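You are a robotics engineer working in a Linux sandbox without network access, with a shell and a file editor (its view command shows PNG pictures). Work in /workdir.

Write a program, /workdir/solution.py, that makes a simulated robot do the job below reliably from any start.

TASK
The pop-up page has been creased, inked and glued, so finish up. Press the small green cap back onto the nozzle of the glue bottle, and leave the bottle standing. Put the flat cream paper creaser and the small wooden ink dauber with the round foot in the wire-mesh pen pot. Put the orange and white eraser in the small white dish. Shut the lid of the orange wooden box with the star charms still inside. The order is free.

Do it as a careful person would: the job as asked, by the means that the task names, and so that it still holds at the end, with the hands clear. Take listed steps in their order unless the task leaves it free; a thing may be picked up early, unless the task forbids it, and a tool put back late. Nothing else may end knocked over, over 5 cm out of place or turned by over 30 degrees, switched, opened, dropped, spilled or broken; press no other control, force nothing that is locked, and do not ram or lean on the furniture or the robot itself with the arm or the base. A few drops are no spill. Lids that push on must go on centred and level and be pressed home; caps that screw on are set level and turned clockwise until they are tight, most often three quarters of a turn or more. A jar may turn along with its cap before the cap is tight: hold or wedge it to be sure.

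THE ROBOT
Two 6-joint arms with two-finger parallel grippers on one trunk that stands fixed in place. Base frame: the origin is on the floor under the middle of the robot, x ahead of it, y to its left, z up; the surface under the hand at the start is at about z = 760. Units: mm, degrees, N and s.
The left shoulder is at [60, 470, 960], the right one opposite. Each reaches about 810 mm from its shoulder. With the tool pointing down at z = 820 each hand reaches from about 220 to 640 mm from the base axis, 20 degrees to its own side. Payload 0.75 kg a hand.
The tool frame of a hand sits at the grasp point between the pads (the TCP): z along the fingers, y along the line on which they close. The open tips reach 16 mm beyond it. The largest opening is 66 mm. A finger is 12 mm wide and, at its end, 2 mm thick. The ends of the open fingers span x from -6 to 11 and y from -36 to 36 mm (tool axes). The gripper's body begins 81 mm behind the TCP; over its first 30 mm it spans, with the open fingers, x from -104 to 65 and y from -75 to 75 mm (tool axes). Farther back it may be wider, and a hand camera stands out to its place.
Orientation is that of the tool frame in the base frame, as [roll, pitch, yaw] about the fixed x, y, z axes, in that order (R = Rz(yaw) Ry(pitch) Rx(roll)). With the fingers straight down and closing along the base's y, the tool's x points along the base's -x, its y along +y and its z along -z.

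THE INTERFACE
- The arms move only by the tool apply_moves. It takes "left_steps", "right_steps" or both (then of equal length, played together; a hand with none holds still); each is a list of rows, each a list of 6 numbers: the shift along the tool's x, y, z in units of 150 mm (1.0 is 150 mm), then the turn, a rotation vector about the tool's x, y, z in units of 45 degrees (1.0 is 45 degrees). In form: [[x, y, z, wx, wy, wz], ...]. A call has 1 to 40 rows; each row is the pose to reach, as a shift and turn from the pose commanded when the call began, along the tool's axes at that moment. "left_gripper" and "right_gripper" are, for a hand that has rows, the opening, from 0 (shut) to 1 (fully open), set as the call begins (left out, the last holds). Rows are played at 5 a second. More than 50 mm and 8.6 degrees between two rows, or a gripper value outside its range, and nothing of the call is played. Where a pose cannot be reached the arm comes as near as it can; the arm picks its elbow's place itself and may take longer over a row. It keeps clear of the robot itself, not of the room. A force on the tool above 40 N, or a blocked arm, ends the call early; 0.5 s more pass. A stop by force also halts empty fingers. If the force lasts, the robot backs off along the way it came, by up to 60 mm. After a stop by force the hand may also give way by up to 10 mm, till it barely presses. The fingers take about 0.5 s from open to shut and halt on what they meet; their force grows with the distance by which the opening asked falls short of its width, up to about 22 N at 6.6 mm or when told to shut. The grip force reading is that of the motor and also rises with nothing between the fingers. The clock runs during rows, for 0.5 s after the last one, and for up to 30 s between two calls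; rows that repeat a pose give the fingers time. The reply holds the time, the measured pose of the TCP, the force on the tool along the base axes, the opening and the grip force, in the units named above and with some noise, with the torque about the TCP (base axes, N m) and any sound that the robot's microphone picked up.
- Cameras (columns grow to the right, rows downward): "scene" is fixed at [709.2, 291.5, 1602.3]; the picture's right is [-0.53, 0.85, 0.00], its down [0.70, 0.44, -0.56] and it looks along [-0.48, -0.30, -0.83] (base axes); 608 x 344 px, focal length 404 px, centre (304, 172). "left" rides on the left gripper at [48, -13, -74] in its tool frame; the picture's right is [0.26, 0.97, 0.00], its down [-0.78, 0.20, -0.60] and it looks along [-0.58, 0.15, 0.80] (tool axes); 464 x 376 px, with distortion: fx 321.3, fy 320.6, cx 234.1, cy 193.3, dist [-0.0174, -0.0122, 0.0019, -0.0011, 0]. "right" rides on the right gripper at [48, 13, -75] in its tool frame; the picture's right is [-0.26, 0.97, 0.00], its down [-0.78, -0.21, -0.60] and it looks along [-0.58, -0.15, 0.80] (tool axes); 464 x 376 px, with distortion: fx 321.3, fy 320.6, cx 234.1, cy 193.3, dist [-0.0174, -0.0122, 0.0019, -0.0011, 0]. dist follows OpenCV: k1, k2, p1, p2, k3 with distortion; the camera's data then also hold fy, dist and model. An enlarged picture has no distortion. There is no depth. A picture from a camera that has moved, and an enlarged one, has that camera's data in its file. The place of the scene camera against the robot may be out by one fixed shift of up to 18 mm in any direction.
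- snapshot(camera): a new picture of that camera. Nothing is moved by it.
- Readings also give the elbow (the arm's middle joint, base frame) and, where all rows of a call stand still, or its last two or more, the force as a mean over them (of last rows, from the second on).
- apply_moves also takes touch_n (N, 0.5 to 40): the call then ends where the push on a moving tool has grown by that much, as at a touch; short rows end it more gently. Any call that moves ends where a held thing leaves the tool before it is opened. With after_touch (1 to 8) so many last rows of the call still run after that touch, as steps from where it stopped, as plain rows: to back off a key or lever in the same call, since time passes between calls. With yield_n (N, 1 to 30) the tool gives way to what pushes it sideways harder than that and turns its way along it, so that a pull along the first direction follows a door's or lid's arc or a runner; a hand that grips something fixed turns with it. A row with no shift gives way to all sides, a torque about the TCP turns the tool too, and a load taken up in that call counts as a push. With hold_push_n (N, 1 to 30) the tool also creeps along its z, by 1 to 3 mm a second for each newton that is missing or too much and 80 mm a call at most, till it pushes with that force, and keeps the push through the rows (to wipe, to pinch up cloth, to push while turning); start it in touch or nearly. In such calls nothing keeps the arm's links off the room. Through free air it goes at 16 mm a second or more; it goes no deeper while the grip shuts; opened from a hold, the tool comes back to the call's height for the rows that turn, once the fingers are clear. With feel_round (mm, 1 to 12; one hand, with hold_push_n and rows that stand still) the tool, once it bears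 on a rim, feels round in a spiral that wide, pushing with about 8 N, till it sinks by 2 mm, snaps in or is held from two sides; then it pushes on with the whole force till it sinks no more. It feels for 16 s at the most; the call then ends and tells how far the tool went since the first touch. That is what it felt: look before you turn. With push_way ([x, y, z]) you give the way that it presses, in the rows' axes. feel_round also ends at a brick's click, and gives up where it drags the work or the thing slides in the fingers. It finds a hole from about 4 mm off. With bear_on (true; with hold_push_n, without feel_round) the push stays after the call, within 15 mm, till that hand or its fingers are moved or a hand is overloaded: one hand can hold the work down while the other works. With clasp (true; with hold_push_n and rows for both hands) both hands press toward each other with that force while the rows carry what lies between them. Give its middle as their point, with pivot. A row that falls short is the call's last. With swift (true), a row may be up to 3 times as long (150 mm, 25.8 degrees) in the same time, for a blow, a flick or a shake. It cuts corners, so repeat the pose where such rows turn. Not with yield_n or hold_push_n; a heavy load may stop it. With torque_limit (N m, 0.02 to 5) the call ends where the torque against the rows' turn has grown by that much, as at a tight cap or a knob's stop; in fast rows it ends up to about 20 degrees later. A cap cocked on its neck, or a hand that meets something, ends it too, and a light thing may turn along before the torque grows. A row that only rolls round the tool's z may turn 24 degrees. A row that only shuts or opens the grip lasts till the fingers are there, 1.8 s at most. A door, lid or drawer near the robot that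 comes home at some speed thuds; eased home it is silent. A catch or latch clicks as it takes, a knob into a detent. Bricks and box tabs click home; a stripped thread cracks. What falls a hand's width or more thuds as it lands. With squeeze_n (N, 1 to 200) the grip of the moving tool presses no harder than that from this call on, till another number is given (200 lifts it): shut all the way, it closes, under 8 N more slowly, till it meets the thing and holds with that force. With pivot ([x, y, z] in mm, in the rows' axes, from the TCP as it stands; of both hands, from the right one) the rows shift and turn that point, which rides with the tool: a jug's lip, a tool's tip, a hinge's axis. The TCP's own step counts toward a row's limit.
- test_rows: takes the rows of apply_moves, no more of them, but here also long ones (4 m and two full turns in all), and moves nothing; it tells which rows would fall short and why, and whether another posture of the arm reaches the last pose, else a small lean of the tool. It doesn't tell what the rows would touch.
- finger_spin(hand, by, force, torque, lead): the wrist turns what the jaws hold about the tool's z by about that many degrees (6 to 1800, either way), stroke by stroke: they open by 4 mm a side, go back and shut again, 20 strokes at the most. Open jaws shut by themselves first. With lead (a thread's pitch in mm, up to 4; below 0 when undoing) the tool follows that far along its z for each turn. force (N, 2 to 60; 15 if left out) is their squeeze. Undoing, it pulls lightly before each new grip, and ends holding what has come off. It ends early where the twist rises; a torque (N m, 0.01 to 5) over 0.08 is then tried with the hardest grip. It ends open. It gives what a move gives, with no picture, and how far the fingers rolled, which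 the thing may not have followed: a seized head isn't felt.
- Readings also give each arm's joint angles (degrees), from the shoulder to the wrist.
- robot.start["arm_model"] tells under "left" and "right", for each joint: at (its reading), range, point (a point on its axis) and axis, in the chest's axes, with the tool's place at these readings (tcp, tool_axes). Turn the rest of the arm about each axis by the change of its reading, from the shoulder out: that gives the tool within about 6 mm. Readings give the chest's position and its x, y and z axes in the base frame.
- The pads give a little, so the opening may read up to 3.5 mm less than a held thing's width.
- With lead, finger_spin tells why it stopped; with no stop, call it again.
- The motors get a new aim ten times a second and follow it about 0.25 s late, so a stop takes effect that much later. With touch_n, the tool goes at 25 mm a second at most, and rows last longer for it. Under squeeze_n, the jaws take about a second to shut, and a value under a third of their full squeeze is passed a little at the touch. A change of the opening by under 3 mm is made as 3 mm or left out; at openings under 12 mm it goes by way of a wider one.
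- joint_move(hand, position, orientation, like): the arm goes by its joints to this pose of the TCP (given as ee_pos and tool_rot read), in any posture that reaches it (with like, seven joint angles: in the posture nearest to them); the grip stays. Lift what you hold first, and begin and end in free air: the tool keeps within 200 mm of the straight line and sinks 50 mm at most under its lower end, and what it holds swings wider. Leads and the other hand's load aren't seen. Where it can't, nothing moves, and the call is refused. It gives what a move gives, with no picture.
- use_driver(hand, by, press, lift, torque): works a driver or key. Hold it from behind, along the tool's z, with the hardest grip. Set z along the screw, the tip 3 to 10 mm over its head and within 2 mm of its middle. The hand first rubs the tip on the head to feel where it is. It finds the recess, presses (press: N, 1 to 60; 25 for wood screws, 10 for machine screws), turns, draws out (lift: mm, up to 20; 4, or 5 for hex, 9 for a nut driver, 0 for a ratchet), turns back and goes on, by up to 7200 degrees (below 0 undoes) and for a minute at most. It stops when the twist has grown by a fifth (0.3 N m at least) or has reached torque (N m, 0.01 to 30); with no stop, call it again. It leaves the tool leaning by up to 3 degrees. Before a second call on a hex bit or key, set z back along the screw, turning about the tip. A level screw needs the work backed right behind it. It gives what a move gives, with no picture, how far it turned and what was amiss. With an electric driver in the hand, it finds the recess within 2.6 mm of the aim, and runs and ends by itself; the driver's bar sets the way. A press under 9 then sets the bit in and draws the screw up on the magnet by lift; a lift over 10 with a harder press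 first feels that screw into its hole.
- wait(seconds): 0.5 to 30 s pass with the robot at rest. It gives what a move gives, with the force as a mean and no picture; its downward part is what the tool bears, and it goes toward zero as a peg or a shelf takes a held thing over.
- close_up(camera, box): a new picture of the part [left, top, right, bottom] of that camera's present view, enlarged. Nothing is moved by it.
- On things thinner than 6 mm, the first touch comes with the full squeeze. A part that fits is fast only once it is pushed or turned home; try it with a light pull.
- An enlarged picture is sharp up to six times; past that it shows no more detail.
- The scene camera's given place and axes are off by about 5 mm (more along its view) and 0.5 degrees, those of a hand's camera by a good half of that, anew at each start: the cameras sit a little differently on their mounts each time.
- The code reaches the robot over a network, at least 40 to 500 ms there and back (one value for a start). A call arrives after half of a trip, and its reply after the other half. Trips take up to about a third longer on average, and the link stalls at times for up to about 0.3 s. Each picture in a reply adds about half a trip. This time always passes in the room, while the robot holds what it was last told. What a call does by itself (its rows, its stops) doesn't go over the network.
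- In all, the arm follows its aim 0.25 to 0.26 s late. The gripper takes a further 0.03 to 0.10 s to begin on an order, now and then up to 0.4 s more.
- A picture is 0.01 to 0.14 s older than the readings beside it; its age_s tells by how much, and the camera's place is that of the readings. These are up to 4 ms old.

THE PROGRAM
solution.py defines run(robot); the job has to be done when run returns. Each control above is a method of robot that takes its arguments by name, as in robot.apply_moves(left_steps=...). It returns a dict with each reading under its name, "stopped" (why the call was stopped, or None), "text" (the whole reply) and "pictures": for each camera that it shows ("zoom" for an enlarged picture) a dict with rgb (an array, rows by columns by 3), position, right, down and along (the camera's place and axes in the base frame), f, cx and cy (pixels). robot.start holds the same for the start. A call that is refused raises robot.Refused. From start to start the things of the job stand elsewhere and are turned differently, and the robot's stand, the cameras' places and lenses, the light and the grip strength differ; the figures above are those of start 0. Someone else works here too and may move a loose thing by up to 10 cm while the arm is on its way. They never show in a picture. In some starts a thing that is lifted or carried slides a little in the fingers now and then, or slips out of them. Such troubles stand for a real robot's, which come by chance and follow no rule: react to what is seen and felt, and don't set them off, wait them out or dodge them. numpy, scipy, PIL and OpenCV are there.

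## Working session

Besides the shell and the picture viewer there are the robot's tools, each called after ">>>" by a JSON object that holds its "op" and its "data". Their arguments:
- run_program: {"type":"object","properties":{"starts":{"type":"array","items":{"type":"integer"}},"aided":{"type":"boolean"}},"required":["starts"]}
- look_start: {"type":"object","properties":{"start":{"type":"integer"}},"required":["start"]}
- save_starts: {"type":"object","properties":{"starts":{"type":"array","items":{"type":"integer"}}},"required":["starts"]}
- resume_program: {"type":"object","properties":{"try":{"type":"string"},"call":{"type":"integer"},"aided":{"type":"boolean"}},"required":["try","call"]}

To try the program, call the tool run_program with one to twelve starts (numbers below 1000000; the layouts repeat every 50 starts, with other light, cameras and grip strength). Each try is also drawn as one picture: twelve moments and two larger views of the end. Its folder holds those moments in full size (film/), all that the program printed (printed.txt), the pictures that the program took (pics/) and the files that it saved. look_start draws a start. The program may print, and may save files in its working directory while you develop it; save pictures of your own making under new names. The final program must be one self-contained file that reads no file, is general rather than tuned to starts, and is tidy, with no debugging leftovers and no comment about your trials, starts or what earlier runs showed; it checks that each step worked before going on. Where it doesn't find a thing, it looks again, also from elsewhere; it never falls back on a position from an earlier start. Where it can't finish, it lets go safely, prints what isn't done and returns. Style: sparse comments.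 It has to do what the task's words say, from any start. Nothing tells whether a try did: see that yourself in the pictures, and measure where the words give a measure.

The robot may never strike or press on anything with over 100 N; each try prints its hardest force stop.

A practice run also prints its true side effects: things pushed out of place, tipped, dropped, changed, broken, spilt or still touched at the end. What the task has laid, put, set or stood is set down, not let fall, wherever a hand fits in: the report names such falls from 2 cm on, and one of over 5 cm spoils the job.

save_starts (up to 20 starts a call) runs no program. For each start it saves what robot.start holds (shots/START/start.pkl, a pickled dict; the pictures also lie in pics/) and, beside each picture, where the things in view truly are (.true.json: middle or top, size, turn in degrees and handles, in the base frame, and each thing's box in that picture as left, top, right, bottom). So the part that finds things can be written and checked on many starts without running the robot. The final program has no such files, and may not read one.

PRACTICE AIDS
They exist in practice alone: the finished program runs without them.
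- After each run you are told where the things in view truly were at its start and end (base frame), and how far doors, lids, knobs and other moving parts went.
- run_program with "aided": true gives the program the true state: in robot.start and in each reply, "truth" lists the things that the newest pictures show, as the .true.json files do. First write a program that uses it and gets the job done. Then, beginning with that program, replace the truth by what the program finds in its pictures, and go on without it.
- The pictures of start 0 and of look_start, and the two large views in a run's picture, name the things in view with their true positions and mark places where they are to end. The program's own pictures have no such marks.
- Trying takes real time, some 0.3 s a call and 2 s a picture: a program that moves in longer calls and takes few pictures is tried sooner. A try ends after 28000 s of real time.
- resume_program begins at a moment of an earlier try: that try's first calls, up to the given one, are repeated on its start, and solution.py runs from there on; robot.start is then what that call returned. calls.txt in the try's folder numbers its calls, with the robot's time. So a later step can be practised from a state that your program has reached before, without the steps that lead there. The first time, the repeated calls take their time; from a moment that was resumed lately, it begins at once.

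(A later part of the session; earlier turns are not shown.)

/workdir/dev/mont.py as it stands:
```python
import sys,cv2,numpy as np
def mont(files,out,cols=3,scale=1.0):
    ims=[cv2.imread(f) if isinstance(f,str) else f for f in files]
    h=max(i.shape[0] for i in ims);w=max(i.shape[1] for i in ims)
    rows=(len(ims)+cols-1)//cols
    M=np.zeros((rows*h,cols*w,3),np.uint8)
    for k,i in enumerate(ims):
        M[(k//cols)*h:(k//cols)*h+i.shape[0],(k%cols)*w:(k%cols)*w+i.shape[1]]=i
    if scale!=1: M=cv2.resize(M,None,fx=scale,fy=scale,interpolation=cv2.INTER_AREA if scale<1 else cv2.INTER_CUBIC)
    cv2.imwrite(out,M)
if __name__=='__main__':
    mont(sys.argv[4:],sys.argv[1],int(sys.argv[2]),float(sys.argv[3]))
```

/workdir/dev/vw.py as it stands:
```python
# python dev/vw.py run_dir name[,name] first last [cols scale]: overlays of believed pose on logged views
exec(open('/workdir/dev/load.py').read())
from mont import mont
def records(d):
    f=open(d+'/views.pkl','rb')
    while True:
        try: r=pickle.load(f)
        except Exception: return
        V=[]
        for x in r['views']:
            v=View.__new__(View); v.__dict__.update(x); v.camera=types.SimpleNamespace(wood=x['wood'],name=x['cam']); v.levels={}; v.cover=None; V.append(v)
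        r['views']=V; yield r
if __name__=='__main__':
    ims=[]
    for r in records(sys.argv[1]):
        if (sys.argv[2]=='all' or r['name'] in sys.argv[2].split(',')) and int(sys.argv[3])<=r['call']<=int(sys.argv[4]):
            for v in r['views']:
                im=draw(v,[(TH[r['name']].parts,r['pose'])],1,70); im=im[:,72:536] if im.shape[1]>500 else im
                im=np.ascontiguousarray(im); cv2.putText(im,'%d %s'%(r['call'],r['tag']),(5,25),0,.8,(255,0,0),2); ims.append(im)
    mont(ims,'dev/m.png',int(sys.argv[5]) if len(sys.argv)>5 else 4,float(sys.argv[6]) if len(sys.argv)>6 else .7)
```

```bash
cd /workdir; grep -n "cap\|sink\|press\|PRINT" runs/026_start63/trace.txt | cut -c1-200; echo; grep -n "cap\|sink\|press\|PRINT" runs/026_start64/trace.txt | cut -c1-200
```

```text
14:identify cap True [454.9 -27.8 770.1] y0 t0 0.62  true [450.0, -30.0, 771.0] y-90.0 t0 @76
22:   press [0.0, 0.0, 0.0] F7 [0.1, -0.0, -0.3] F15 snapped False z 793.7
47:plan cap OnNozzle 5.7 right [-3.2 43.8  0.   0.7]
50:   track cap True [-0.2  1.   0. ] fit 0.60/0.62 call 150 [454.7 -26.8 770.1] y0 t0 true [450.0, -30.0, 771.0] y-90.0 t0 @150
52:   track cap True [-0.2 -0.6  0. ] fit 0.69/0.62 call 154 [454.5 -27.4 770.1] y0 t0 true [450.0, -30.0, 771.0] y-90.0 t0 @154
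62:   sink to 921.0 [455.3 -83.9 929.9] F [-13.5  -7.9   9.4]
63:PRINT Setback: the hand came down beside its aim.
70:   sink to 921.0 [455.5 -83.3 929.6] F [-1.5 -2.  12. ]
71:PRINT Setback: the hand came down beside its aim.
78:   sink to 921.0 [456.  -83.6 930.3] F [-10.7  -7.2   8.7]
79:PRINT Setback: the hand came down beside its aim.
86:   sink to 921.0 [456.9 -83.1 931. ] F [-6.5 -9.   8.5]
87:PRINT Setback: the hand came down beside its aim.
94:   sink to 921.0 [455.5 -85.  920.6] F [0.5 2.7 5. ]
95:   sink to 905.0 [456.6 -84.7 913.8] F [-3.3 -4.   8.1]
97:   press [0.7, 0.1, 1.8] F8 [-0.1, 1.1, 1.6] F20 [-1.1, 0.2, 0.8] F20! snapped True z 912.6
103:reached cap True true [451.0, -87.0, 922.0] y-79.0 t0 @249 | true [451.0, -87.0, 845.0] y-15.0 t0 @251
148:PRINT All done.

14:identify cap True [455.5 -80.2 770.1] y0 t0 0.67  true [450.0, -80.0, 771.0] y-90.0 t0 @77
22:   press [0.0, 0.0, 0.0] F9 [0.1, 0.0, -0.3] F15 snapped False z 794.1
47:plan cap OnNozzle 0.4 right [31.9 11.5 -0.   0. ]
50:   track cap True [-0.3  0.3  0. ] fit 0.68/0.67 call 140 [455.2 -79.9 770.1] y0 t0 true [450.0, -80.0, 771.0] y-90.0 t0 @140
52:   track cap True [ 0.  -0.1  0. ] fit 0.76/0.67 call 144 [455.2 -80.  770.1] y0 t0 true [450.0, -80.0, 771.0] y-90.0 t0 @144
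62:   sink to 921.0 [ 424.1 -189.3  930.9] F [-8.5 -6.7 11.3]
63:PRINT Setback: the hand came down beside its aim.
70:   sink to 921.0 [ 422.8 -189.9  919.9] F [-0.5  0.8  5.6]
71:   sink to 905.0 [ 424.  -189.9  913.3] F [-2.7 -2.4 12.6]
73:   press [-0.5, -1.3, 1.3] F13 [0.8, 1.6, 1.0] F21 [0.1, 0.3, 0.2] F18! snapped True z 912.2
79:reached cap True true [419.0, -188.0, 922.0] y-112.0 t0 @202 | true [419.0, -188.0, 845.0] y179.0 t0 @202
125:PRINT All done.
```

```bash
cd /workdir; sed -n '/plan eraser/,/plan cap/p' runs/026_start68/trace.txt | cut -c1-260; echo; sed -n '/plan dauber/,$p' runs/026_start65/trace.txt | cut -c1-220
```

```text
plan eraser InDish 10.0 left [-115.7   37.7   -0.2    0. ]
#100 grip 42 t237 left tip [ 240.2  471.8 1068.7] F [-2.3  0.5  0.4] w 42.0
   include 51 [-0.2  0.  -0.3]
   track eraser True [0.1 1.6 0. ] fit 0.42/0.50 call 104 [ 309.4 -144.7  766. ] y-105 t0 true [308.0, -144.0, 766.0] y-104.0 t0 @104
   MOVED eraser [308.0, -144.0, 766.0] @104 [330.0, -212.0, 766.0] t0 @105
   include 47 [-0.5 -0.4  0.1]
   track eraser False [0. 0. 0.] fit 0.00/0.50 call 108 [ 309.4 -144.7  766. ] y-105 t0 true [330.0, -212.0, 766.0] y-105.0 t0 @108
   track eraser False [0. 0. 0.] fit 0.00/0.50 call 110 [ 309.4 -144.7  766. ] y-105 t0 true [330.0, -212.0, 766.0] y-105.0 t0 @110
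   track eraser False [0. 0. 0.] fit 0.00/0.50 call 112 [ 309.4 -144.7  766. ] y-105 t0 true [330.0, -212.0, 766.0] y-105.0 t0 @112
PRINT Setback: the eraser is not where it was.
#115 grip 66 t259 left tip [ 317.8 -102.7  955.7] F [ 0.  -0.5 -7.9] w 66.0
   track dish True [0.4 0.  0. ] fit 0.74/0.76 call 119 [383.4 166.9 772.5] y0 t0 true [380.0, 169.0, 773.0] y-127.0 t0 @119
   area orange 0
reached eraser False true [330.0, -212.0, 766.0] y-105.0 t0 @119 | true [380.0, 169.0, 773.0] y-127.0 t0 @119
#124 grip 66 t272 left tip [ 235.1  470.7 1063.7] F [ 8.2 -1.4  6.1] w 66.0
#136 grip 66 t296 right tip [ 233.3 -470.1 1063.9] F [ 0.9 -1.5  0.2] w 66.0
identify eraser True [ 331.3 -213.9  766. ] y-105 t0 0.55  true [330.0, -212.0, 766.0] y-105.0 t0 @147
plan eraser InDish 16.1 right [180.   36.    0.    0.5]
#148 grip 42 t332 right tip [ 235.5 -469.3 1063.4] F [ 2.1  1.  -2.4] w 42.0
   include 60 [-0.1  0.2  0. ]
   track eraser True [0.3 1.9 0. ] fit 0.44/0.55 call 152 [ 331.5 -212.   766. ] y-106 t0 true [330.0, -212.0, 766.0] y-105.0 t0 @152
   include 48 [-0.5  0.6  0. ]
   track eraser True [ 0.2 -0.2  0. ] fit 0.41/0.55 call 156 [ 331.7 -212.2  766. ] y-106 t0 true [330.0, -212.0, 766.0] y-105.0 t0 @156
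   approach [180.   36.    0.    0.5] cost 2.1 q [  31.  -57.  125.  103.   24. -141.] tilt 36
   call 166 apply_moves stopped in row 1 (right hand): the force on the tool passed its limit at 49 N (the readings are from after the stop); the commanded pose is now the measured one []
#167 grip 0 t359 right tip [ 333.6 -206.3  764.8] F [ 2.1  1.6 -0.2] w 20.7
#169 picked t364 right tip [ 322.9 -238.5  961.6] F [-0.4 -0.1  4.4] w 20.7
   include 0 [0. 0. 0.]
   track dish True [-0.2  0.2  0. ] fit 0.68/0.76 call 173 [383.2 167.  772.5] y0 t0 true [380.0, 169.0, 773.0] y-127.0 t0 @173
   include 31 [-0.1  0.7 -0.5]
   track dish True [ 0.  -0.2  0. ] fit 0.54/0.76 call 177 [383.2 166.9 772.5] y0 t0 true [380.0, 169.0, 773.0] y-127.0 t0 @177
   slid [-2.6 -0.  -2.2 -0.   0.   0. ] fit 0.29>0.46 call 179 [383.1 166.2 810.2] y-117 t11 true [380.0, 167.0, 811.0] y-117.0 t13 @179
   approach [-117.1   11.1] cost 14.7 q [ 63. -19.  45.  -1.  17.   1.] tilt 47
   MOVED trinket dish [380.0, 169.0, 773.0] @183 [378.0, 166.0, 778.0] t13 @184
   MOVED eraser [379.0, 165.0, 778.0] @184 [381.0, 169.0, 771.0] t9 @185
   MOVED trinket dish [378.0, 166.0, 778.0] @184 [380.0, 169.0, 773.0] t0 @185
#185 grip 33 t387 right tip [384.4 168.6 780. ] F [2.9 5.5 0.4] w 32.8
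#186 put t389 right tip [381.8 169.  817.6] F [ 6.8 13.4 -7.7] w 32.8
   at [382.7 165.3 778.2] y-117 t11
#188 grip 66 t394 right tip [379.7 164.6 964.4] F [ 3.   4.3 -5.7] w 65.8
   track dish True [-0.4  0.6  0. ] fit 0.76/0.76 call 192 [382.8 167.5 772.5] y0 t0 true [380.0, 169.0, 773.0] y-126.0 t0 @192
   area orange 864
reached eraser True true [381.0, 169.0, 771.0] y-117.0 t9 @192 | true [380.0, 169.0, 773.0] y-126.0 t0 @192
plan cap OnNozzle 4.8 right [14.2 38.9 -0.   0.6]

plan dauber StandingInPot 5.6 left [-81.1   7.2  -0.1   1. ]
#181 grip 43 t302 left tip [ 232.2  467.7 1068.5] F [ 4.3 -1.6  5.5] w 43.0
   include 49 [-0.1 -0.1  0.1]
   track dauber True [-0.2  0.4  0. ] fit 0.40/0.43 call 185 [405.2 316.4 792. ] y0 t0 true [409.0, 318.0, 795.0] y-84.0 t0 @185
   include 44 [-0.1 -0.1 -0.1]
   track dauber True [ 0.2 -0.1  0. ] fit 0.29/0.43 call 189 [405.4 316.2 792. ] y0 t0 true [409.0, 318.0, 795.0] y-84.0 t0 @189
   approach [-81.1   7.2  -0.1   1. ] cost 0.1 q [-21. -63. 104.  -9.  44.  66.] tilt 7
#198 grip 0 t320 left tip [406.4 316.2 816.3] F [10.5 -3.1  0.2] w 21.4
#200 picked t325 left tip [ 403.6  325.7 1010.1] F [ 2.6 -0.8 -8.5] w 20.4
   include 46 [-0.  -0.1  0.2]
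   track pot True [0.1 0.2 0. ] fit 0.49/0.54 call 204 [449.  145.2 809. ] y0 t0 true [453.0, 147.0, 809.0] y3.0 t0 @204
   call 205 apply_moves stopped in row 1 (left hand): the held thing left the tool; the commanded pose is now the measured one []
#205 STOP t334 left tip [ 451.8  147.4 1003.7] F [ 7.8 -6.5  3.8] w 0.0
PRINT Setback: the dauber slipped out of the fingers.
#208 grip 66 t337 left tip [ 450.1  147.7 1018.7] F [-0.4 -0.5 -0.4] w 65.8
   track pot True [ 1.  -1.8  0. ] fit 0.63/0.54 call 212 [450.  143.5 809. ] y0 t0 true [454.0, 145.0, 809.0] y-7.0 t0 @212
   area wooden 1220
reached dauber True true [453.0, 147.0, 778.0] y-91.0 t96 @212 | true [454.0, 145.0, 809.0] y-7.0 t0 @212
plan creaser LeaningInPot 5.9 left [67.3 23.9 -0.   0.6]
#213 grip 40 t348 left tip [ 234.6  470.5 1062.6] F [ 8.3 -1.2  6.4] w 39.8
   include 52 [0.  0.1 0.2]
   track creaser True [-0.2  0.   0. ] fit 0.72/0.80 call 217 [297.4 342.3 763.5] y-129 t0 true [302.0, 345.0, 763.0] y-129.0 t0 @217
   include 25 [ 0.  -0.3  0. ]
   track creaser True [0.5 0.5 0. ] fit 0.61/0.80 call 221 [297.9 342.8 763.5] y-129 t0 true [302.0, 345.0, 763.0] y-129.0 t0 @221
   approach [67.3 23.9 -0.   0.6] cost 0.9 q [ -53.  -62.  127.   39.   39. -137.] tilt 24
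   MOVED bone folder [302.0, 345.0, 763.0] @222 [304.0, 416.0, 763.0] t0 @223
#226 grip 0 t362 left tip [277.9 319.7 762.5] F [-2.2 -1.8  8.1] w 0.0
#227 grip 40 t365 left tip [276.  321.4 762.6] F [-5.   0.4  5.5] w 39.1
PRINT Setback: the fingers missed the creaser.
#229 grip 66 t370 left tip [263.7 301.  957.6] F [ 1.5  0.1 -7.5] w 66.0
   track pot True [-0.1  0.   0. ] fit 0.61/0.54 call 233 [450.  143.5 809. ] y0 t0 true [454.0, 145.0, 809.0] y-7.0 t0 @233
reached creaser False true [304.0, 416.0, 763.0] y-129.0 t0 @233 | true [454.0, 145.0, 809.0] y-7.0 t0 @233
#239 grip 66 t380 left tip [ 235.6  469.1 1063.7] F [ 9.6 -1.3  4.7] w 66.0
#251 grip 66 t399 right tip [ 234.  -468.5 1063.8] F [ 0.5 -0.1 -0.5] w 66.0
identify creaser True [300.2 413.8 763.5] y-129 t0 0.82  true [304.0, 416.0, 763.0] y-129.0 t0 @262
plan creaser LeaningInPot 5.9 left [138.5  24.6  -0.    0.7]
#263 grip 40 t434 left tip [ 232.7  469.8 1063.6] F [ 3.5 -2.   2.4] w 40.0
   include 13 [-0. -0.  0.]
   track creaser True [0. 0. 0.] fit 0.69/0.82 call 267 [300.2 413.9 763.5] y-129 t0 true [304.0, 416.0, 763.0] y-129.0 t0 @267
   include 12 [-0.1  0.1  0.2]
   track creaser True [0.1 0.2 0. ] fit 0.40/0.82 call 271 [300.3 414.1 763.5] y-129 t0 true [304.0, 416.0, 763.0] y-129.0 t0 @271
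   approach [138.5  24.6  -0.    0.7] cost 1.0 q [ -43.  -67.  137.   50.   33. -140.] tilt 25
#278 grip 0 t450 left tip [277.6 385.5 763.1] F [-2.7 -1.2  9.8] w 18.9
#279 picked t454 left tip [262.4 367.4 957.8] F [ 2.3 -1.2 -9.2] w 18.9
   include 0 [0. 0. 0.]
   track pot True [0.2 0.  0. ] fit 0.49/0.54 call 283 [450.1 143.5 809. ] y0 t0 true [454.0, 145.0, 809.0] y-7.0 t0 @283
   include 0 [0. 0. 0.]
   track pot True [ 0.1 -0.2  0. ] fit 0.48/0.54 call 287 [450.2 143.3 809. ] y0 t0 true [454.0, 145.0, 809.0] y-7.0 t0 @287
   slid [ 0.3 -0.  -2.8 -0.  -2.5  0. ] fit 0.30>0.45 call 289 [475.  145.9 959.8] y-179 t90 true [479.0, 148.0, 958.0] y-170.0 t91 @289
   approach [ 7.6  1.5 18.7  2.2] cost 4.6 q [-58. -49.  94.  85.  53.  53.] tilt 62
   MOVED bone folder [473.0, 147.0, 839.0] @294 [482.0, 153.0, 838.0] t79 @295
#295 grip 31 t477 left tip [470.2 145.8 877.2] F [-1.   4.4 -0.4] w 30.8
#296 put t480 left tip [472.5 146.5 996.6] F [ 1.  -1.2 -8.3] w 30.8
   at [470.  145.7 840.9] y6 t88
#298 grip 66 t484 left tip [ 472.7  145.5 1067.1] F [ 3.9 -3.2 -5.6] w 65.8
   track pot True [ 1.2 -1.6  0. ] fit 0.52/0.54 call 302 [451.4 141.7 809. ] y0 t0 true [455.0, 144.0, 809.0] y-7.0 t0 @302
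reached creaser True true [482.0, 153.0, 838.0] y24.0 t79 @302 | true [455.0, 144.0, 809.0] y-7.0 t0 @302
PRINT All done.
END t493 calls 302 real 801 cpu 134 MB 415
```

```bash
cd /workdir; ls runs/026_start65 runs/026_start65/film; cat dev/vw2.py; cat dev/pic.py
```

```text
runs/026_start65:
calls.txt
film
film.png
moves.pkl
pics
printed.txt
solution.py
trace.txt
views.pkl

runs/026_start65/film:
00_0s.png
01_25s.png
02_47s.png
03_73s.png
04_94s.png
05_130s.png
06_182s.png
07_233s.png
08_277s.png
09_343s.png
10_403s.png
11_493s.png
# python dev/vw2.py name tag cols scale run_dirs...: overlays for one tag over several runs
exec(open('/workdir/dev/vw.py').read().split("if __name__")[0])
ims=[]
for d in sys.argv[5:]:
    for r in records(d):
        if r['name']==sys.argv[1] and r['tag']==sys.argv[2]:
            for v in r['views']:
                im=draw(v,[(TH[r['name']].parts,r['pose'])],1,50); im=im[:,72:536] if im.shape[1]>500 else im
                im=np.ascontiguousarray(im); cv2.putText(im,'s%s %d'%(d.split('start')[1],r['call']),(5,25),0,.8,(255,0,0),2); ims.append(im)
mont(ims,'dev/m.png',int(sys.argv[3]),float(sys.argv[4]))
# python dev/pic.py cols scale run_dir call call ... [run_dir call ...]: montage of the pictures of those calls
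import sys,glob; sys.path.insert(0,'/workdir/dev')
from mont import mont
F=[]
for a in sys.argv[3:]:
    if not a.isdigit():
        d=a; calls=[l.split() for l in open(d+'/calls.txt') if l[0].isdigit()]; C=[int(c[0]) for c in calls if c[-1]=='close_up']; P=sorted(glob.glob(d+'/pics/*_zoom.png'),key=lambda p:int(p.split('/')[-1].split('_')[0]))
    else: F.append(P[C.index(int(a))])
mont(F,'/workdir/dev/m.png',int(sys.argv[1]),float(sys.argv[2]))
```

View /workdir/runs/026_start65/film.png

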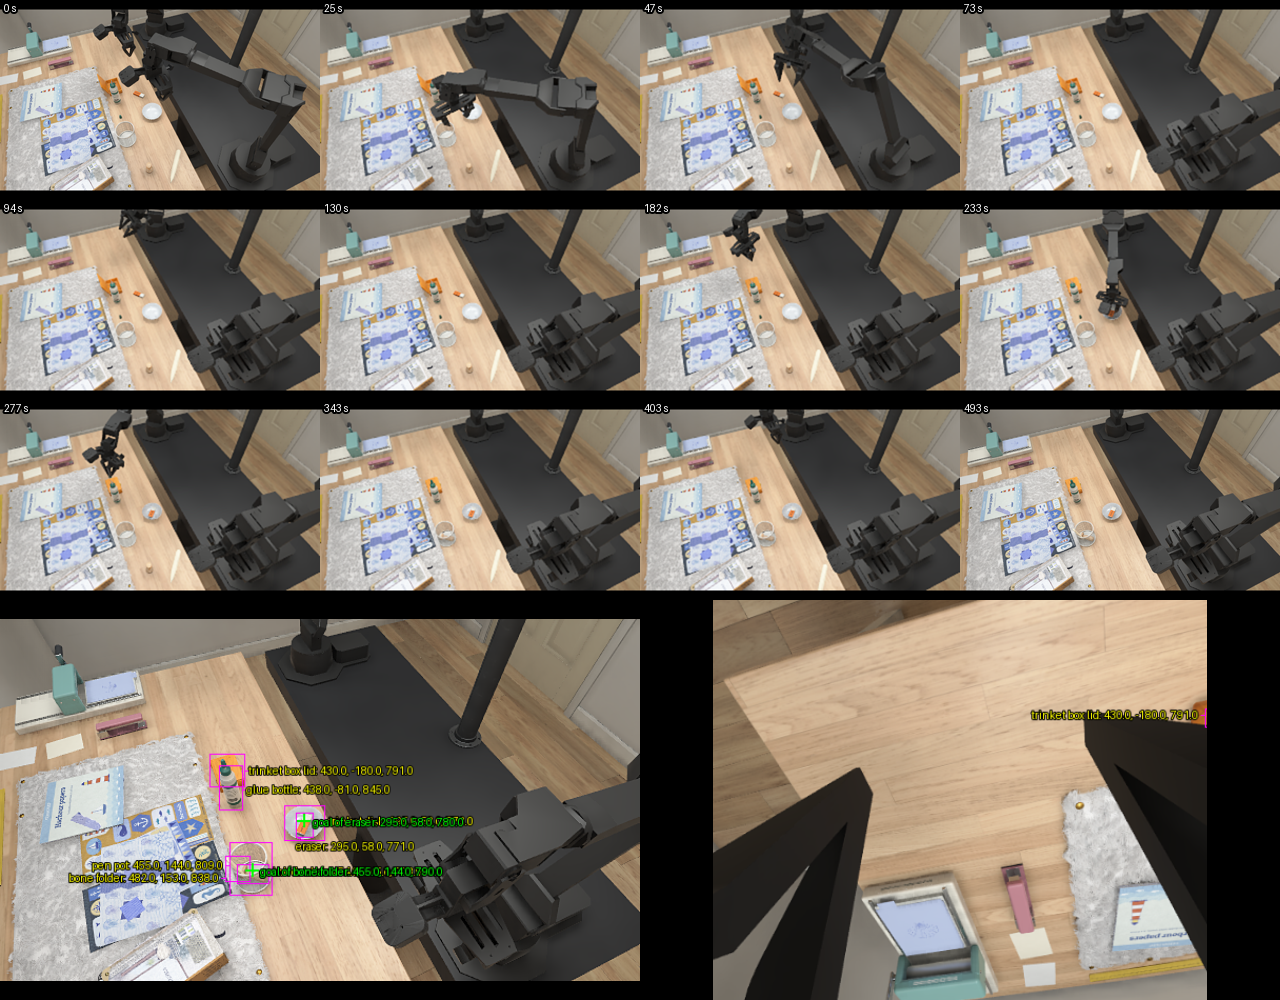

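```bash
cd /workdir; sed -n '47,103p' runs/026_start63/trace.txt | grep -v include | cut -c1-200; echo; sed -n '55,75p' runs/026_start64/trace.txt | grep -v include | cut -c1-200; cat src/55_seeing.py | sed -n '/def match_load/,$p'
```

```text
plan cap OnNozzle 5.7 right [-3.2 43.8  0.   0.7]
#146 grip 31 t301 right tip [ 235.7 -470.4 1064.5] F [5.6 1.6 1.8] w 30.8
   track cap True [-0.2  1.   0. ] fit 0.60/0.62 call 150 [454.7 -26.8 770.1] y0 t0 true [450.0, -30.0, 771.0] y-90.0 t0 @150
   track cap True [-0.2 -0.6  0. ] fit 0.69/0.62 call 154 [454.5 -27.4 770.1] y0 t0 true [450.0, -30.0, 771.0] y-90.0 t0 @154
   approach [-3.2 43.8  0.   0.7] cost 3.4 q [ 61. -28.  63. -56.  49. 101.] tilt 44
#164 grip 0 t325 right tip [457.6 -26.7 772.4] F [ 4.5 10.3 -0.6] w 10.5
#166 picked t330 right tip [418.2 -24.8 963.7] F [ 1.3 -0.4 -7.9] w 10.5
   track bottle True [-0.2 -0.8  0. ] fit 0.50/0.41 call 170 [456.  -85.2 845. ] y0 t0 true [451.0, -87.0, 845.0] y-15.0 t0 @170
   track bottle True [0.  0.4 0. ] fit 0.52/0.41 call 174 [456.  -84.8 845. ] y0 t0 true [451.0, -87.0, 845.0] y-15.0 t0 @174
   slid [ 1.5 -0.1  1.4  0.   0.   0. ] fit 0.39>0.55 call 176 [456.1 -86.  949.7] y121 t1 true [451.0, -89.0, 951.0] y30.0 t0 @176
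   approach [120.4] cost 2.1 q [ 29. -39.  53.  45.  79. -98.] tilt 44
   sink to 921.0 [455.3 -83.9 929.9] F [-13.5  -7.9   9.4]
PRINT Setback: the hand came down beside its aim.
   track bottle True [-0.2 -0.1  0. ] fit 0.50/0.41 call 185 [455.8 -85.  845. ] y0 t0 true [451.0, -87.0, 845.0] y-15.0 t0 @185
   track bottle True [0.  0.3 0. ] fit 0.51/0.41 call 189 [455.8 -84.6 845. ] y0 t0 true [451.0, -87.0, 845.0] y-15.0 t0 @189
   slid [ 0. -0.  0.  0.  0. -0.] fit 0.55>0.55 call 191 [455.2 -87.4 949.6] y111 t0 true [450.0, -90.0, 951.0] y21.0 t0 @191
   approach [110.9] cost 2.1 q [ 29. -44.  62.  46.  69. -94.] tilt 44
   sink to 921.0 [455.5 -83.3 929.6] F [-1.5 -2.  12. ]
PRINT Setback: the hand came down beside its aim.
   track bottle True [ 0.  -0.6  0. ] fit 0.50/0.41 call 201 [455.8 -85.2 845. ] y0 t0 true [451.0, -87.0, 845.0] y-15.0 t0 @201
   track bottle True [0.  0.1 0. ] fit 0.51/0.41 call 205 [455.8 -85.1 845. ] y0 t0 true [451.0, -87.0, 845.0] y-15.0 t0 @205
   slid [ 0. -0.  0. -0.  0.  0.] fit 0.52>0.52 call 207 [454.7 -88.  951. ] y85 t0 true [450.0, -91.0, 952.0] y-4.0 t1 @207
   approach [85.1] cost 2.1 q [ 33. -55.  80.  48.  44. -78.] tilt 44
   sink to 921.0 [456.  -83.6 930.3] F [-10.7  -7.2   8.7]
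PRINT Setback: the hand came down beside its aim.
   track bottle True [0.  0.2 0. ] fit 0.49/0.41 call 215 [455.8 -84.9 845. ] y0 t0 true [451.0, -87.0, 845.0] y-15.0 t0 @215
   track bottle True [0.  0.5 0. ] fit 0.49/0.41 call 219 [455.8 -84.4 845. ] y0 t0 true [451.0, -87.0, 845.0] y-15.0 t0 @219
   slid [ 0.6 -0.  -0.1 -0.  -0.  -0. ] fit 0.49>0.50 call 221 [454.1 -85.3 950.7] y18 t1 true [449.0, -89.0, 951.0] y-71.0 t1 @221
   approach [18.1] cost 2.1 q [ 54. -57.  84. -47.  36.  72.] tilt 44
   sink to 921.0 [456.9 -83.1 931. ] F [-6.5 -9.   8.5]
PRINT Setback: the hand came down beside its aim.
   track bottle True [ 0.  -0.7  0. ] fit 0.49/0.41 call 231 [455.8 -85.1 845. ] y0 t0 true [451.0, -87.0, 845.0] y-15.0 t0 @231
   track bottle True [0.  0.2 0. ] fit 0.48/0.41 call 235 [455.8 -84.9 845. ] y0 t0 true [451.0, -87.0, 845.0] y-15.0 t0 @235
   slid [-0.4  0.   0.1  0.  -0.   0. ] fit 0.47>0.49 call 237 [454.9 -84.9 949.9] y9 t0 true [450.0, -88.0, 950.0] y-81.0 t1 @237
   approach [8.6] cost 2.1 q [ 56. -55.  80. -49.  45.  80.] tilt 44
   sink to 921.0 [455.5 -85.  920.6] F [0.5 2.7 5. ]
   sink to 905.0 [456.6 -84.7 913.8] F [-3.3 -4.   8.1]
   call 242 apply_moves None ['heard: snap']
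   press [0.7, 0.1, 1.8] F8 [-0.1, 1.1, 1.6] F20 [-1.1, 0.2, 0.8] F20! snapped True z 912.6
#244 grip 22 t416 right tip [455.3 -85.5 913.4] F [1.2 1.4 4.4] w 22.3
#245 put t419 right tip [455.  -83.1 950.9] F [-0.6  0.2 -8.8] w 22.3
   at [455.5 -84.4 922.7] y9 t1
#247 grip 66 t421 right tip [456.4 -83.4 964.5] F [-0.1  1.1 -7.6] w 65.5
   track bottle True [0.4 0.6 0. ] fit 0.37/0.41 call 251 [456.2 -84.3 845. ] y0 t0 true [451.0, -87.0, 845.0] y-15.0 t0 @251
reached cap True true [451.0, -87.0, 922.0] y-79.0 t0 @249 | true [451.0, -87.0, 845.0] y-15.0 t0 @251

#156 picked t270 right tip [446.  -86.1 955. ] F [-0.1  0.1 -8.1] w 11.0
   track bottle True [-0.6 -0.3  0. ] fit 0.44/0.35 call 160 [ 423.9 -189.1  845. ] y0 t0 true [419.0, -188.0, 845.0] y179.0 t0 @160
   track bottle True [0. 0. 0.] fit 0.41/0.35 call 164 [ 423.9 -189.1  845. ] y0 t0 true [419.0, -188.0, 845.0] y179.0 t0 @164
   slid [ 0.1  0.1  0.5 -0.  -0.   0. ] fit 0.47>0.49 call 166 [ 423.2 -190.2  952. ] y8 t0 true [418.0, -190.0, 952.0] y-81.0 t0 @166
   approach [8.6] cost 0.2 q [ 37. -63.  82.   0.  59.  -3.] tilt 11
   sink to 921.0 [ 424.1 -189.3  930.9] F [-8.5 -6.7 11.3]
PRINT Setback: the hand came down beside its aim.
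   track bottle True [0.6 0.6 0. ] fit 0.46/0.35 call 179 [ 424.5 -188.5  845. ] y0 t0 true [419.0, -188.0, 845.0] y179.0 t0 @179
   track bottle True [0. 0. 0.] fit 0.45/0.35 call 183 [ 424.5 -188.5  845. ] y0 t0 true [419.0, -188.0, 845.0] y179.0 t0 @183
   slid [0. 0. 0. 0. 0. 0.] fit 0.40>0.40 call 185 [ 423.8 -190.2  951.4] y-26 t0 true [418.0, -190.0, 951.0] y-113.0 t3 @185
   approach [-25.4] cost 0.2 q [ 40. -62.  81.  -7.  62.  37.] tilt 11
   sink to 921.0 [ 422.8 -189.9  919.9] F [-0.5  0.8  5.6]
   sink to 905.0 [ 424.  -189.9  913.3] F [-2.7 -2.4 12.6]
   call 193 apply_moves None ['heard: snap']
   press [-0.5, -1.3, 1.3] F13 [0.8, 1.6, 1.0] F21 [0.1, 0.3, 0.2] F18! snapped True z 912.2
#195 grip 23 t302 right tip [ 424.  -189.6  911.9] F [-0.6 -1.5  2.9] w 22.8
#196 put t304 right tip [ 425.3 -189.5  951.5] F [ 0.4  0.1 -7.4] w 22.8
def match_load(thing, tool, in_hand, views):
    """The pose in the hand that fits the pictures best. A thing may slide, and turn, between the fingers."""
    parts, pinch = thing.shaded_parts, tool @ shift(*FINGERTIPS - [0, 0, 3]) @ turn('x', 90)
    last_known = inverse(pinch) @ tool @ in_hand
    reach, matches = min(thing.size / 3, 20), []
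    step = min(250 / thing.size, 6)
    x, y = grid(*[np.linspace(-reach, reach, 2 * int(reach / 1.5) + 1)] * 2)
    for angle in step * np.arange(-int(25 / step), int(25 / step) + 1):
        poses = pinch @ shift(x, y) @ turn('z', angle) @ last_known
        fits = agreement(parts, poses, views, 2, 80)[0] - 0.003 * np.hypot(x, y) - 0.004 * abs(angle)
        matches.append((poses[fits.argmax()], fits.max(), angle))

    def judged(pose, yaw_step):
        pose, fit = refine(parts, pose, views, pinch, yaw_step, FINE)
        change = as_vector(inverse(pinch) @ pose @ inverse(last_known))
        return pose, fit - 0.003 * norm(change[:3]) - 0.004 * norm(change[3:]) - 0.03 * bool(yaw_step)

    matches.sort(key=lambda match: -match[1])
    pose, _ = best([(tool @ in_hand, max(fit_of(parts, tool @ in_hand, views) + 0.01, SEEN)), judged(tool @ in_hand, 0)]
                   + [judged(pose, 2 * step * bool(angle)) for pose, _, angle in matches[:4]])
    return inverse(tool) @ pose


def has_colour(colour, points, views, share=0.3):
    """Which points have the colour in that share of the views that show them."""
    votes, shown = np.zeros(len(points)), np.zeros(len(points))
    for view in views:
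        tints = sample(features(view, 2)[0], view.project(points)[None] / 2, -5)[0]
        visible = (tints[:, 0] > -3) * (1 - likeness(tints, ['robot']))
        votes, shown = votes + visible * likeness(tints, [colour]), shown + visible
    return votes > share * shown + 0.01


def spots_between(low, high, height):
    return np.transpose(grid(np.arange(low[0], high[0], 4), np.arange(low[1], high[1], 4), [height]))


def search(thing, rest, views, spots):
    """The pose and fit of the best match for a thing that rests in the given way on one of the spots."""
    yaw_step, found = thing.yaw_step(rest), []
    if yaw_step:
        middles = np.array_split(spots + UP * carry(rest, thing.parts[0].points)[:, 2].mean(), len(spots) // 20000 + 1)
        spots = spots[np.concatenate([has_colour(thing.parts[0].colour, part, views) for part in middles])]
    cells = (spots - np.r_[WORK_AREA[0], TABLE]) // (160 if yaw_step else 64) @ [1, 100, 10000]
    for cell in np.unique(cells):
        own = spots[cells == cell]
        near = sorted((view for view in views if view.contains(view.project(own), 10).mean() > 0.3),
                      key=lambda view: norm(own.mean(0) - place(view.pose)) / view.f)
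        for yaw in np.arange(0, 360, 2 * yaw_step) if yaw_step else [0]:
            poses = shift(*own.T) @ (turn('z', yaw) @ rest)
            fit, shown = agreement(thing.parts, poses, near[:4 if yaw_step else 8], 3, 24 if yaw_step else 40)
            fit *= shown / (shown + 0.7)
            found.append((fit.max(), poses[fit.argmax()]))
    found.sort(key=lambda pair: -pair[0])
    poses = [pose for fit, pose in found[:60] if fit > 0.35 * found[0][0]]
    poses.sort(key=lambda pose: -agreement(thing.parts, pose[None], views, 3)[0][0])
    return best(refine(thing.parts, pose, views, yaw_step=yaw_step) for pose in poses[:5] + [pose for _, pose in found[:2]])
```

```bash
cd /workdir; cat src/50_things.py | sed -n '/def make_things/,$p'
```

```text
def make_things():
    creaser = slab('cream', [(-74, 0.3), (-58, 6.5), (-35, 9), (-5, 10.1), (67.5, 10), (72.5, 7), (75, 3)], 3.5, 4.3)
    return [
        Thing('cap', [turned('green', (6.4, 0), (4.2, 20.3))], [Ring((0, 6.4), (0, 2)), Ring((0, 4.4), (2, 20.3))],
              [(0, 0, 11), (0, 0, 13)], 11, [turn('y', 96)]),
        Thing('bottle', [turned('pale', (17, 0), (19, 3), (19, 19)), turned('green', (19, 19), (19, 28.5)),
                         turned('pale', (19, 28.5), (19, 87.5)), turned('green', (19, 87.5), (19, 98.5)),
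                         turned('pale', (19, 98.5), (19, 113), (12.7, 129)),
                         turned('green', (12.7, 129), (12.7, 141.3), (11.2, 142.8)), turned('pale', (4, 145), (1.4, 170))],
              [Ring((0, 19), (0, 122)), Ring((0, 13), (122, 144)), Ring((0, 4), (144, 172))]),
        Thing('dauber', [turned('wooden', (6.5, 14), (11.7, 47), (11, 64)), turned('wooden', (11, 64), opaque=False),
                         turned('wooden', (16, 6), (16, 14)), turned('pale', (15.5, 0), (15.5, 6))],
              [Ring((0, 16), (0, 14)), Ring((0, 11.5), (14, 66))], [(0, 0, 54), (0, 0, 60)], 23, [turn('y', 95)]),
        Thing('pot', [turned('mesh', (41, 0), (41, 10), opaque=False), turned('mesh', (41, 10), opaque=False),
                      turned('mesh', (41, 98), opaque=False), turned('mesh', (38, 98), opaque=False)],
              [Ring((38, 41.5), (0, 98))]),
        Thing('dish', [turned('white', (33, 0), (49.5, 23), (49.5, 25))], [Ring((37, 43), (0, 13)), Ring((42, 50), (13, 25))]),
        Thing('eraser', [slab('orange', [(-29.5, 11.2), (8.5, 11.2)], 0, 12), slab('white', [(8.5, 10.5), (31, 10.5)], 0, 12)],
              [Block([-31, -11, 0], [31, 11, 12])], [(-10, 0, 6), (4, 0, 6)], 22, [turn('x', 90)]),
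        Thing('creaser', [Part('cream', [*creaser.points, *slab('cream', [(-45, 2), (66, 3)], 1, 6).points])],
              [Block([-58, -10, 0], [75, 10, 6]), Block([-75, -3, 1], [-58, 3, 5])], [(-10, 0, 3), (62, 0, 3)], 20),
        Box(),
    ]
```

```bash
cd /workdir; cat dev/inh2.py; cat dev/mv1.py; cat dev/ed.py; cat dev/vw.py | head -30
```

```text
exec(open('/workdir/dev/vw.py').read().split("if __name__")[0])
DZ=dict(dauber=3,cap=.9,creaser=-.9,eraser=0)
def centre(t,p): P=t.points; return carry(p,(P.min(0)+P.max(0))[None]/2)[0]
for d in sys.argv[2:]:
  g=np.zeros(3); o=[]
  for r in records(d):
    t=TH[r['name']]; T=r['truth'].get(TN[t.name])
    if r['tag']=='track' and r['name'] in('pot','dish','bottle'): g[:2]=(np.array(T['centre'])-place(r['pose']))[:2]
    if r['tag']!='load' or (sys.argv[1]!='all' and t.name not in sys.argv[1]): continue
    tool,h=r['tool']; V=r['views']; t0=time.time(); h1=match_load(t,tool,h,V); p0,p1=tool@h,tool@h1
    up=lambda p:p[:3,2]*DZ[t.name]
    e=lambda p:'%5.1f %5.1f %5.1f t%3.0f'%(*(centre(t,p)+up(p)+g-T['centre']),angle_between(p[:3,2],UP)-T['tilt'])
    print('%-11s %-7s'%(d[5:],t.name),e(p0),'f%.2f'%fit_of(t.shaded_parts,p0,V),' > ',e(p1),'f%.2f'%fit_of(t.shaded_parts,p1,V),'%.1fs'%(time.time()-t0))
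exec(open('/workdir/dev/load.py').read())
def moves(d):
    f=open(d+'/moves.pkl','rb')
    while True:
        try: yield pickle.load(f)
        except Exception: return
np.set_printoptions(precision=2)
if __name__=='__main__':
    for m in moves(sys.argv[1]):
        if int(sys.argv[2])<=m['call']<=int(sys.argv[3]): print(m['call'],m['by'][:6],len(m['rows']),'want',m['wanted'][:5] if m['wanted'] is not None and m['by']=='settle' else '','got',(m['m1']-m['m0'])[:5],'lag',(m['c1']-m['m1'])[:5])
def sub(f, a, b):
    f = '/workdir/src/' + f; s = open(f).read(); assert s.count(a) == 1, (f, a, s.count(a)); open(f, 'w').write(s.replace(a, b))
def between(f, a, b, new):
    f = '/workdir/src/' + f; s = open(f).read(); i = s.index(a); j = s.index(b, i) if b else len(s); open(f, 'w').write(s[:i] + new + s[j:])
# python dev/vw.py run_dir name[,name] first last [cols scale]: overlays of believed pose on logged views
exec(open('/workdir/dev/load.py').read())
from mont import mont
def records(d):
    f=open(d+'/views.pkl','rb')
    while True:
        try: r=pickle.load(f)
        except Exception: return
        V=[]
        for x in r['views']:
            v=View.__new__(View); v.__dict__.update(x); v.camera=types.SimpleNamespace(wood=x['wood'],name=x['cam']); v.levels={}; v.cover=None; V.append(v)
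        r['views']=V; yield r
if __name__=='__main__':
    ims=[]
    for r in records(sys.argv[1]):
        if (sys.argv[2]=='all' or r['name'] in sys.argv[2].split(',')) and int(sys.argv[3])<=r['call']<=int(sys.argv[4]):
            for v in r['views']:
                im=draw(v,[(TH[r['name']].parts,r['pose'])],1,70); im=im[:,72:536] if im.shape[1]>500 else im
                im=np.ascontiguousarray(im); cv2.putText(im,'%d %s'%(r['call'],r['tag']),(5,25),0,.8,(255,0,0),2); ims.append(im)
    mont(ims,'dev/m.png',int(sys.argv[5]) if len(sys.argv)>5 else 4,float(sys.argv[6]) if len(sys.argv)>6 else .7)
```

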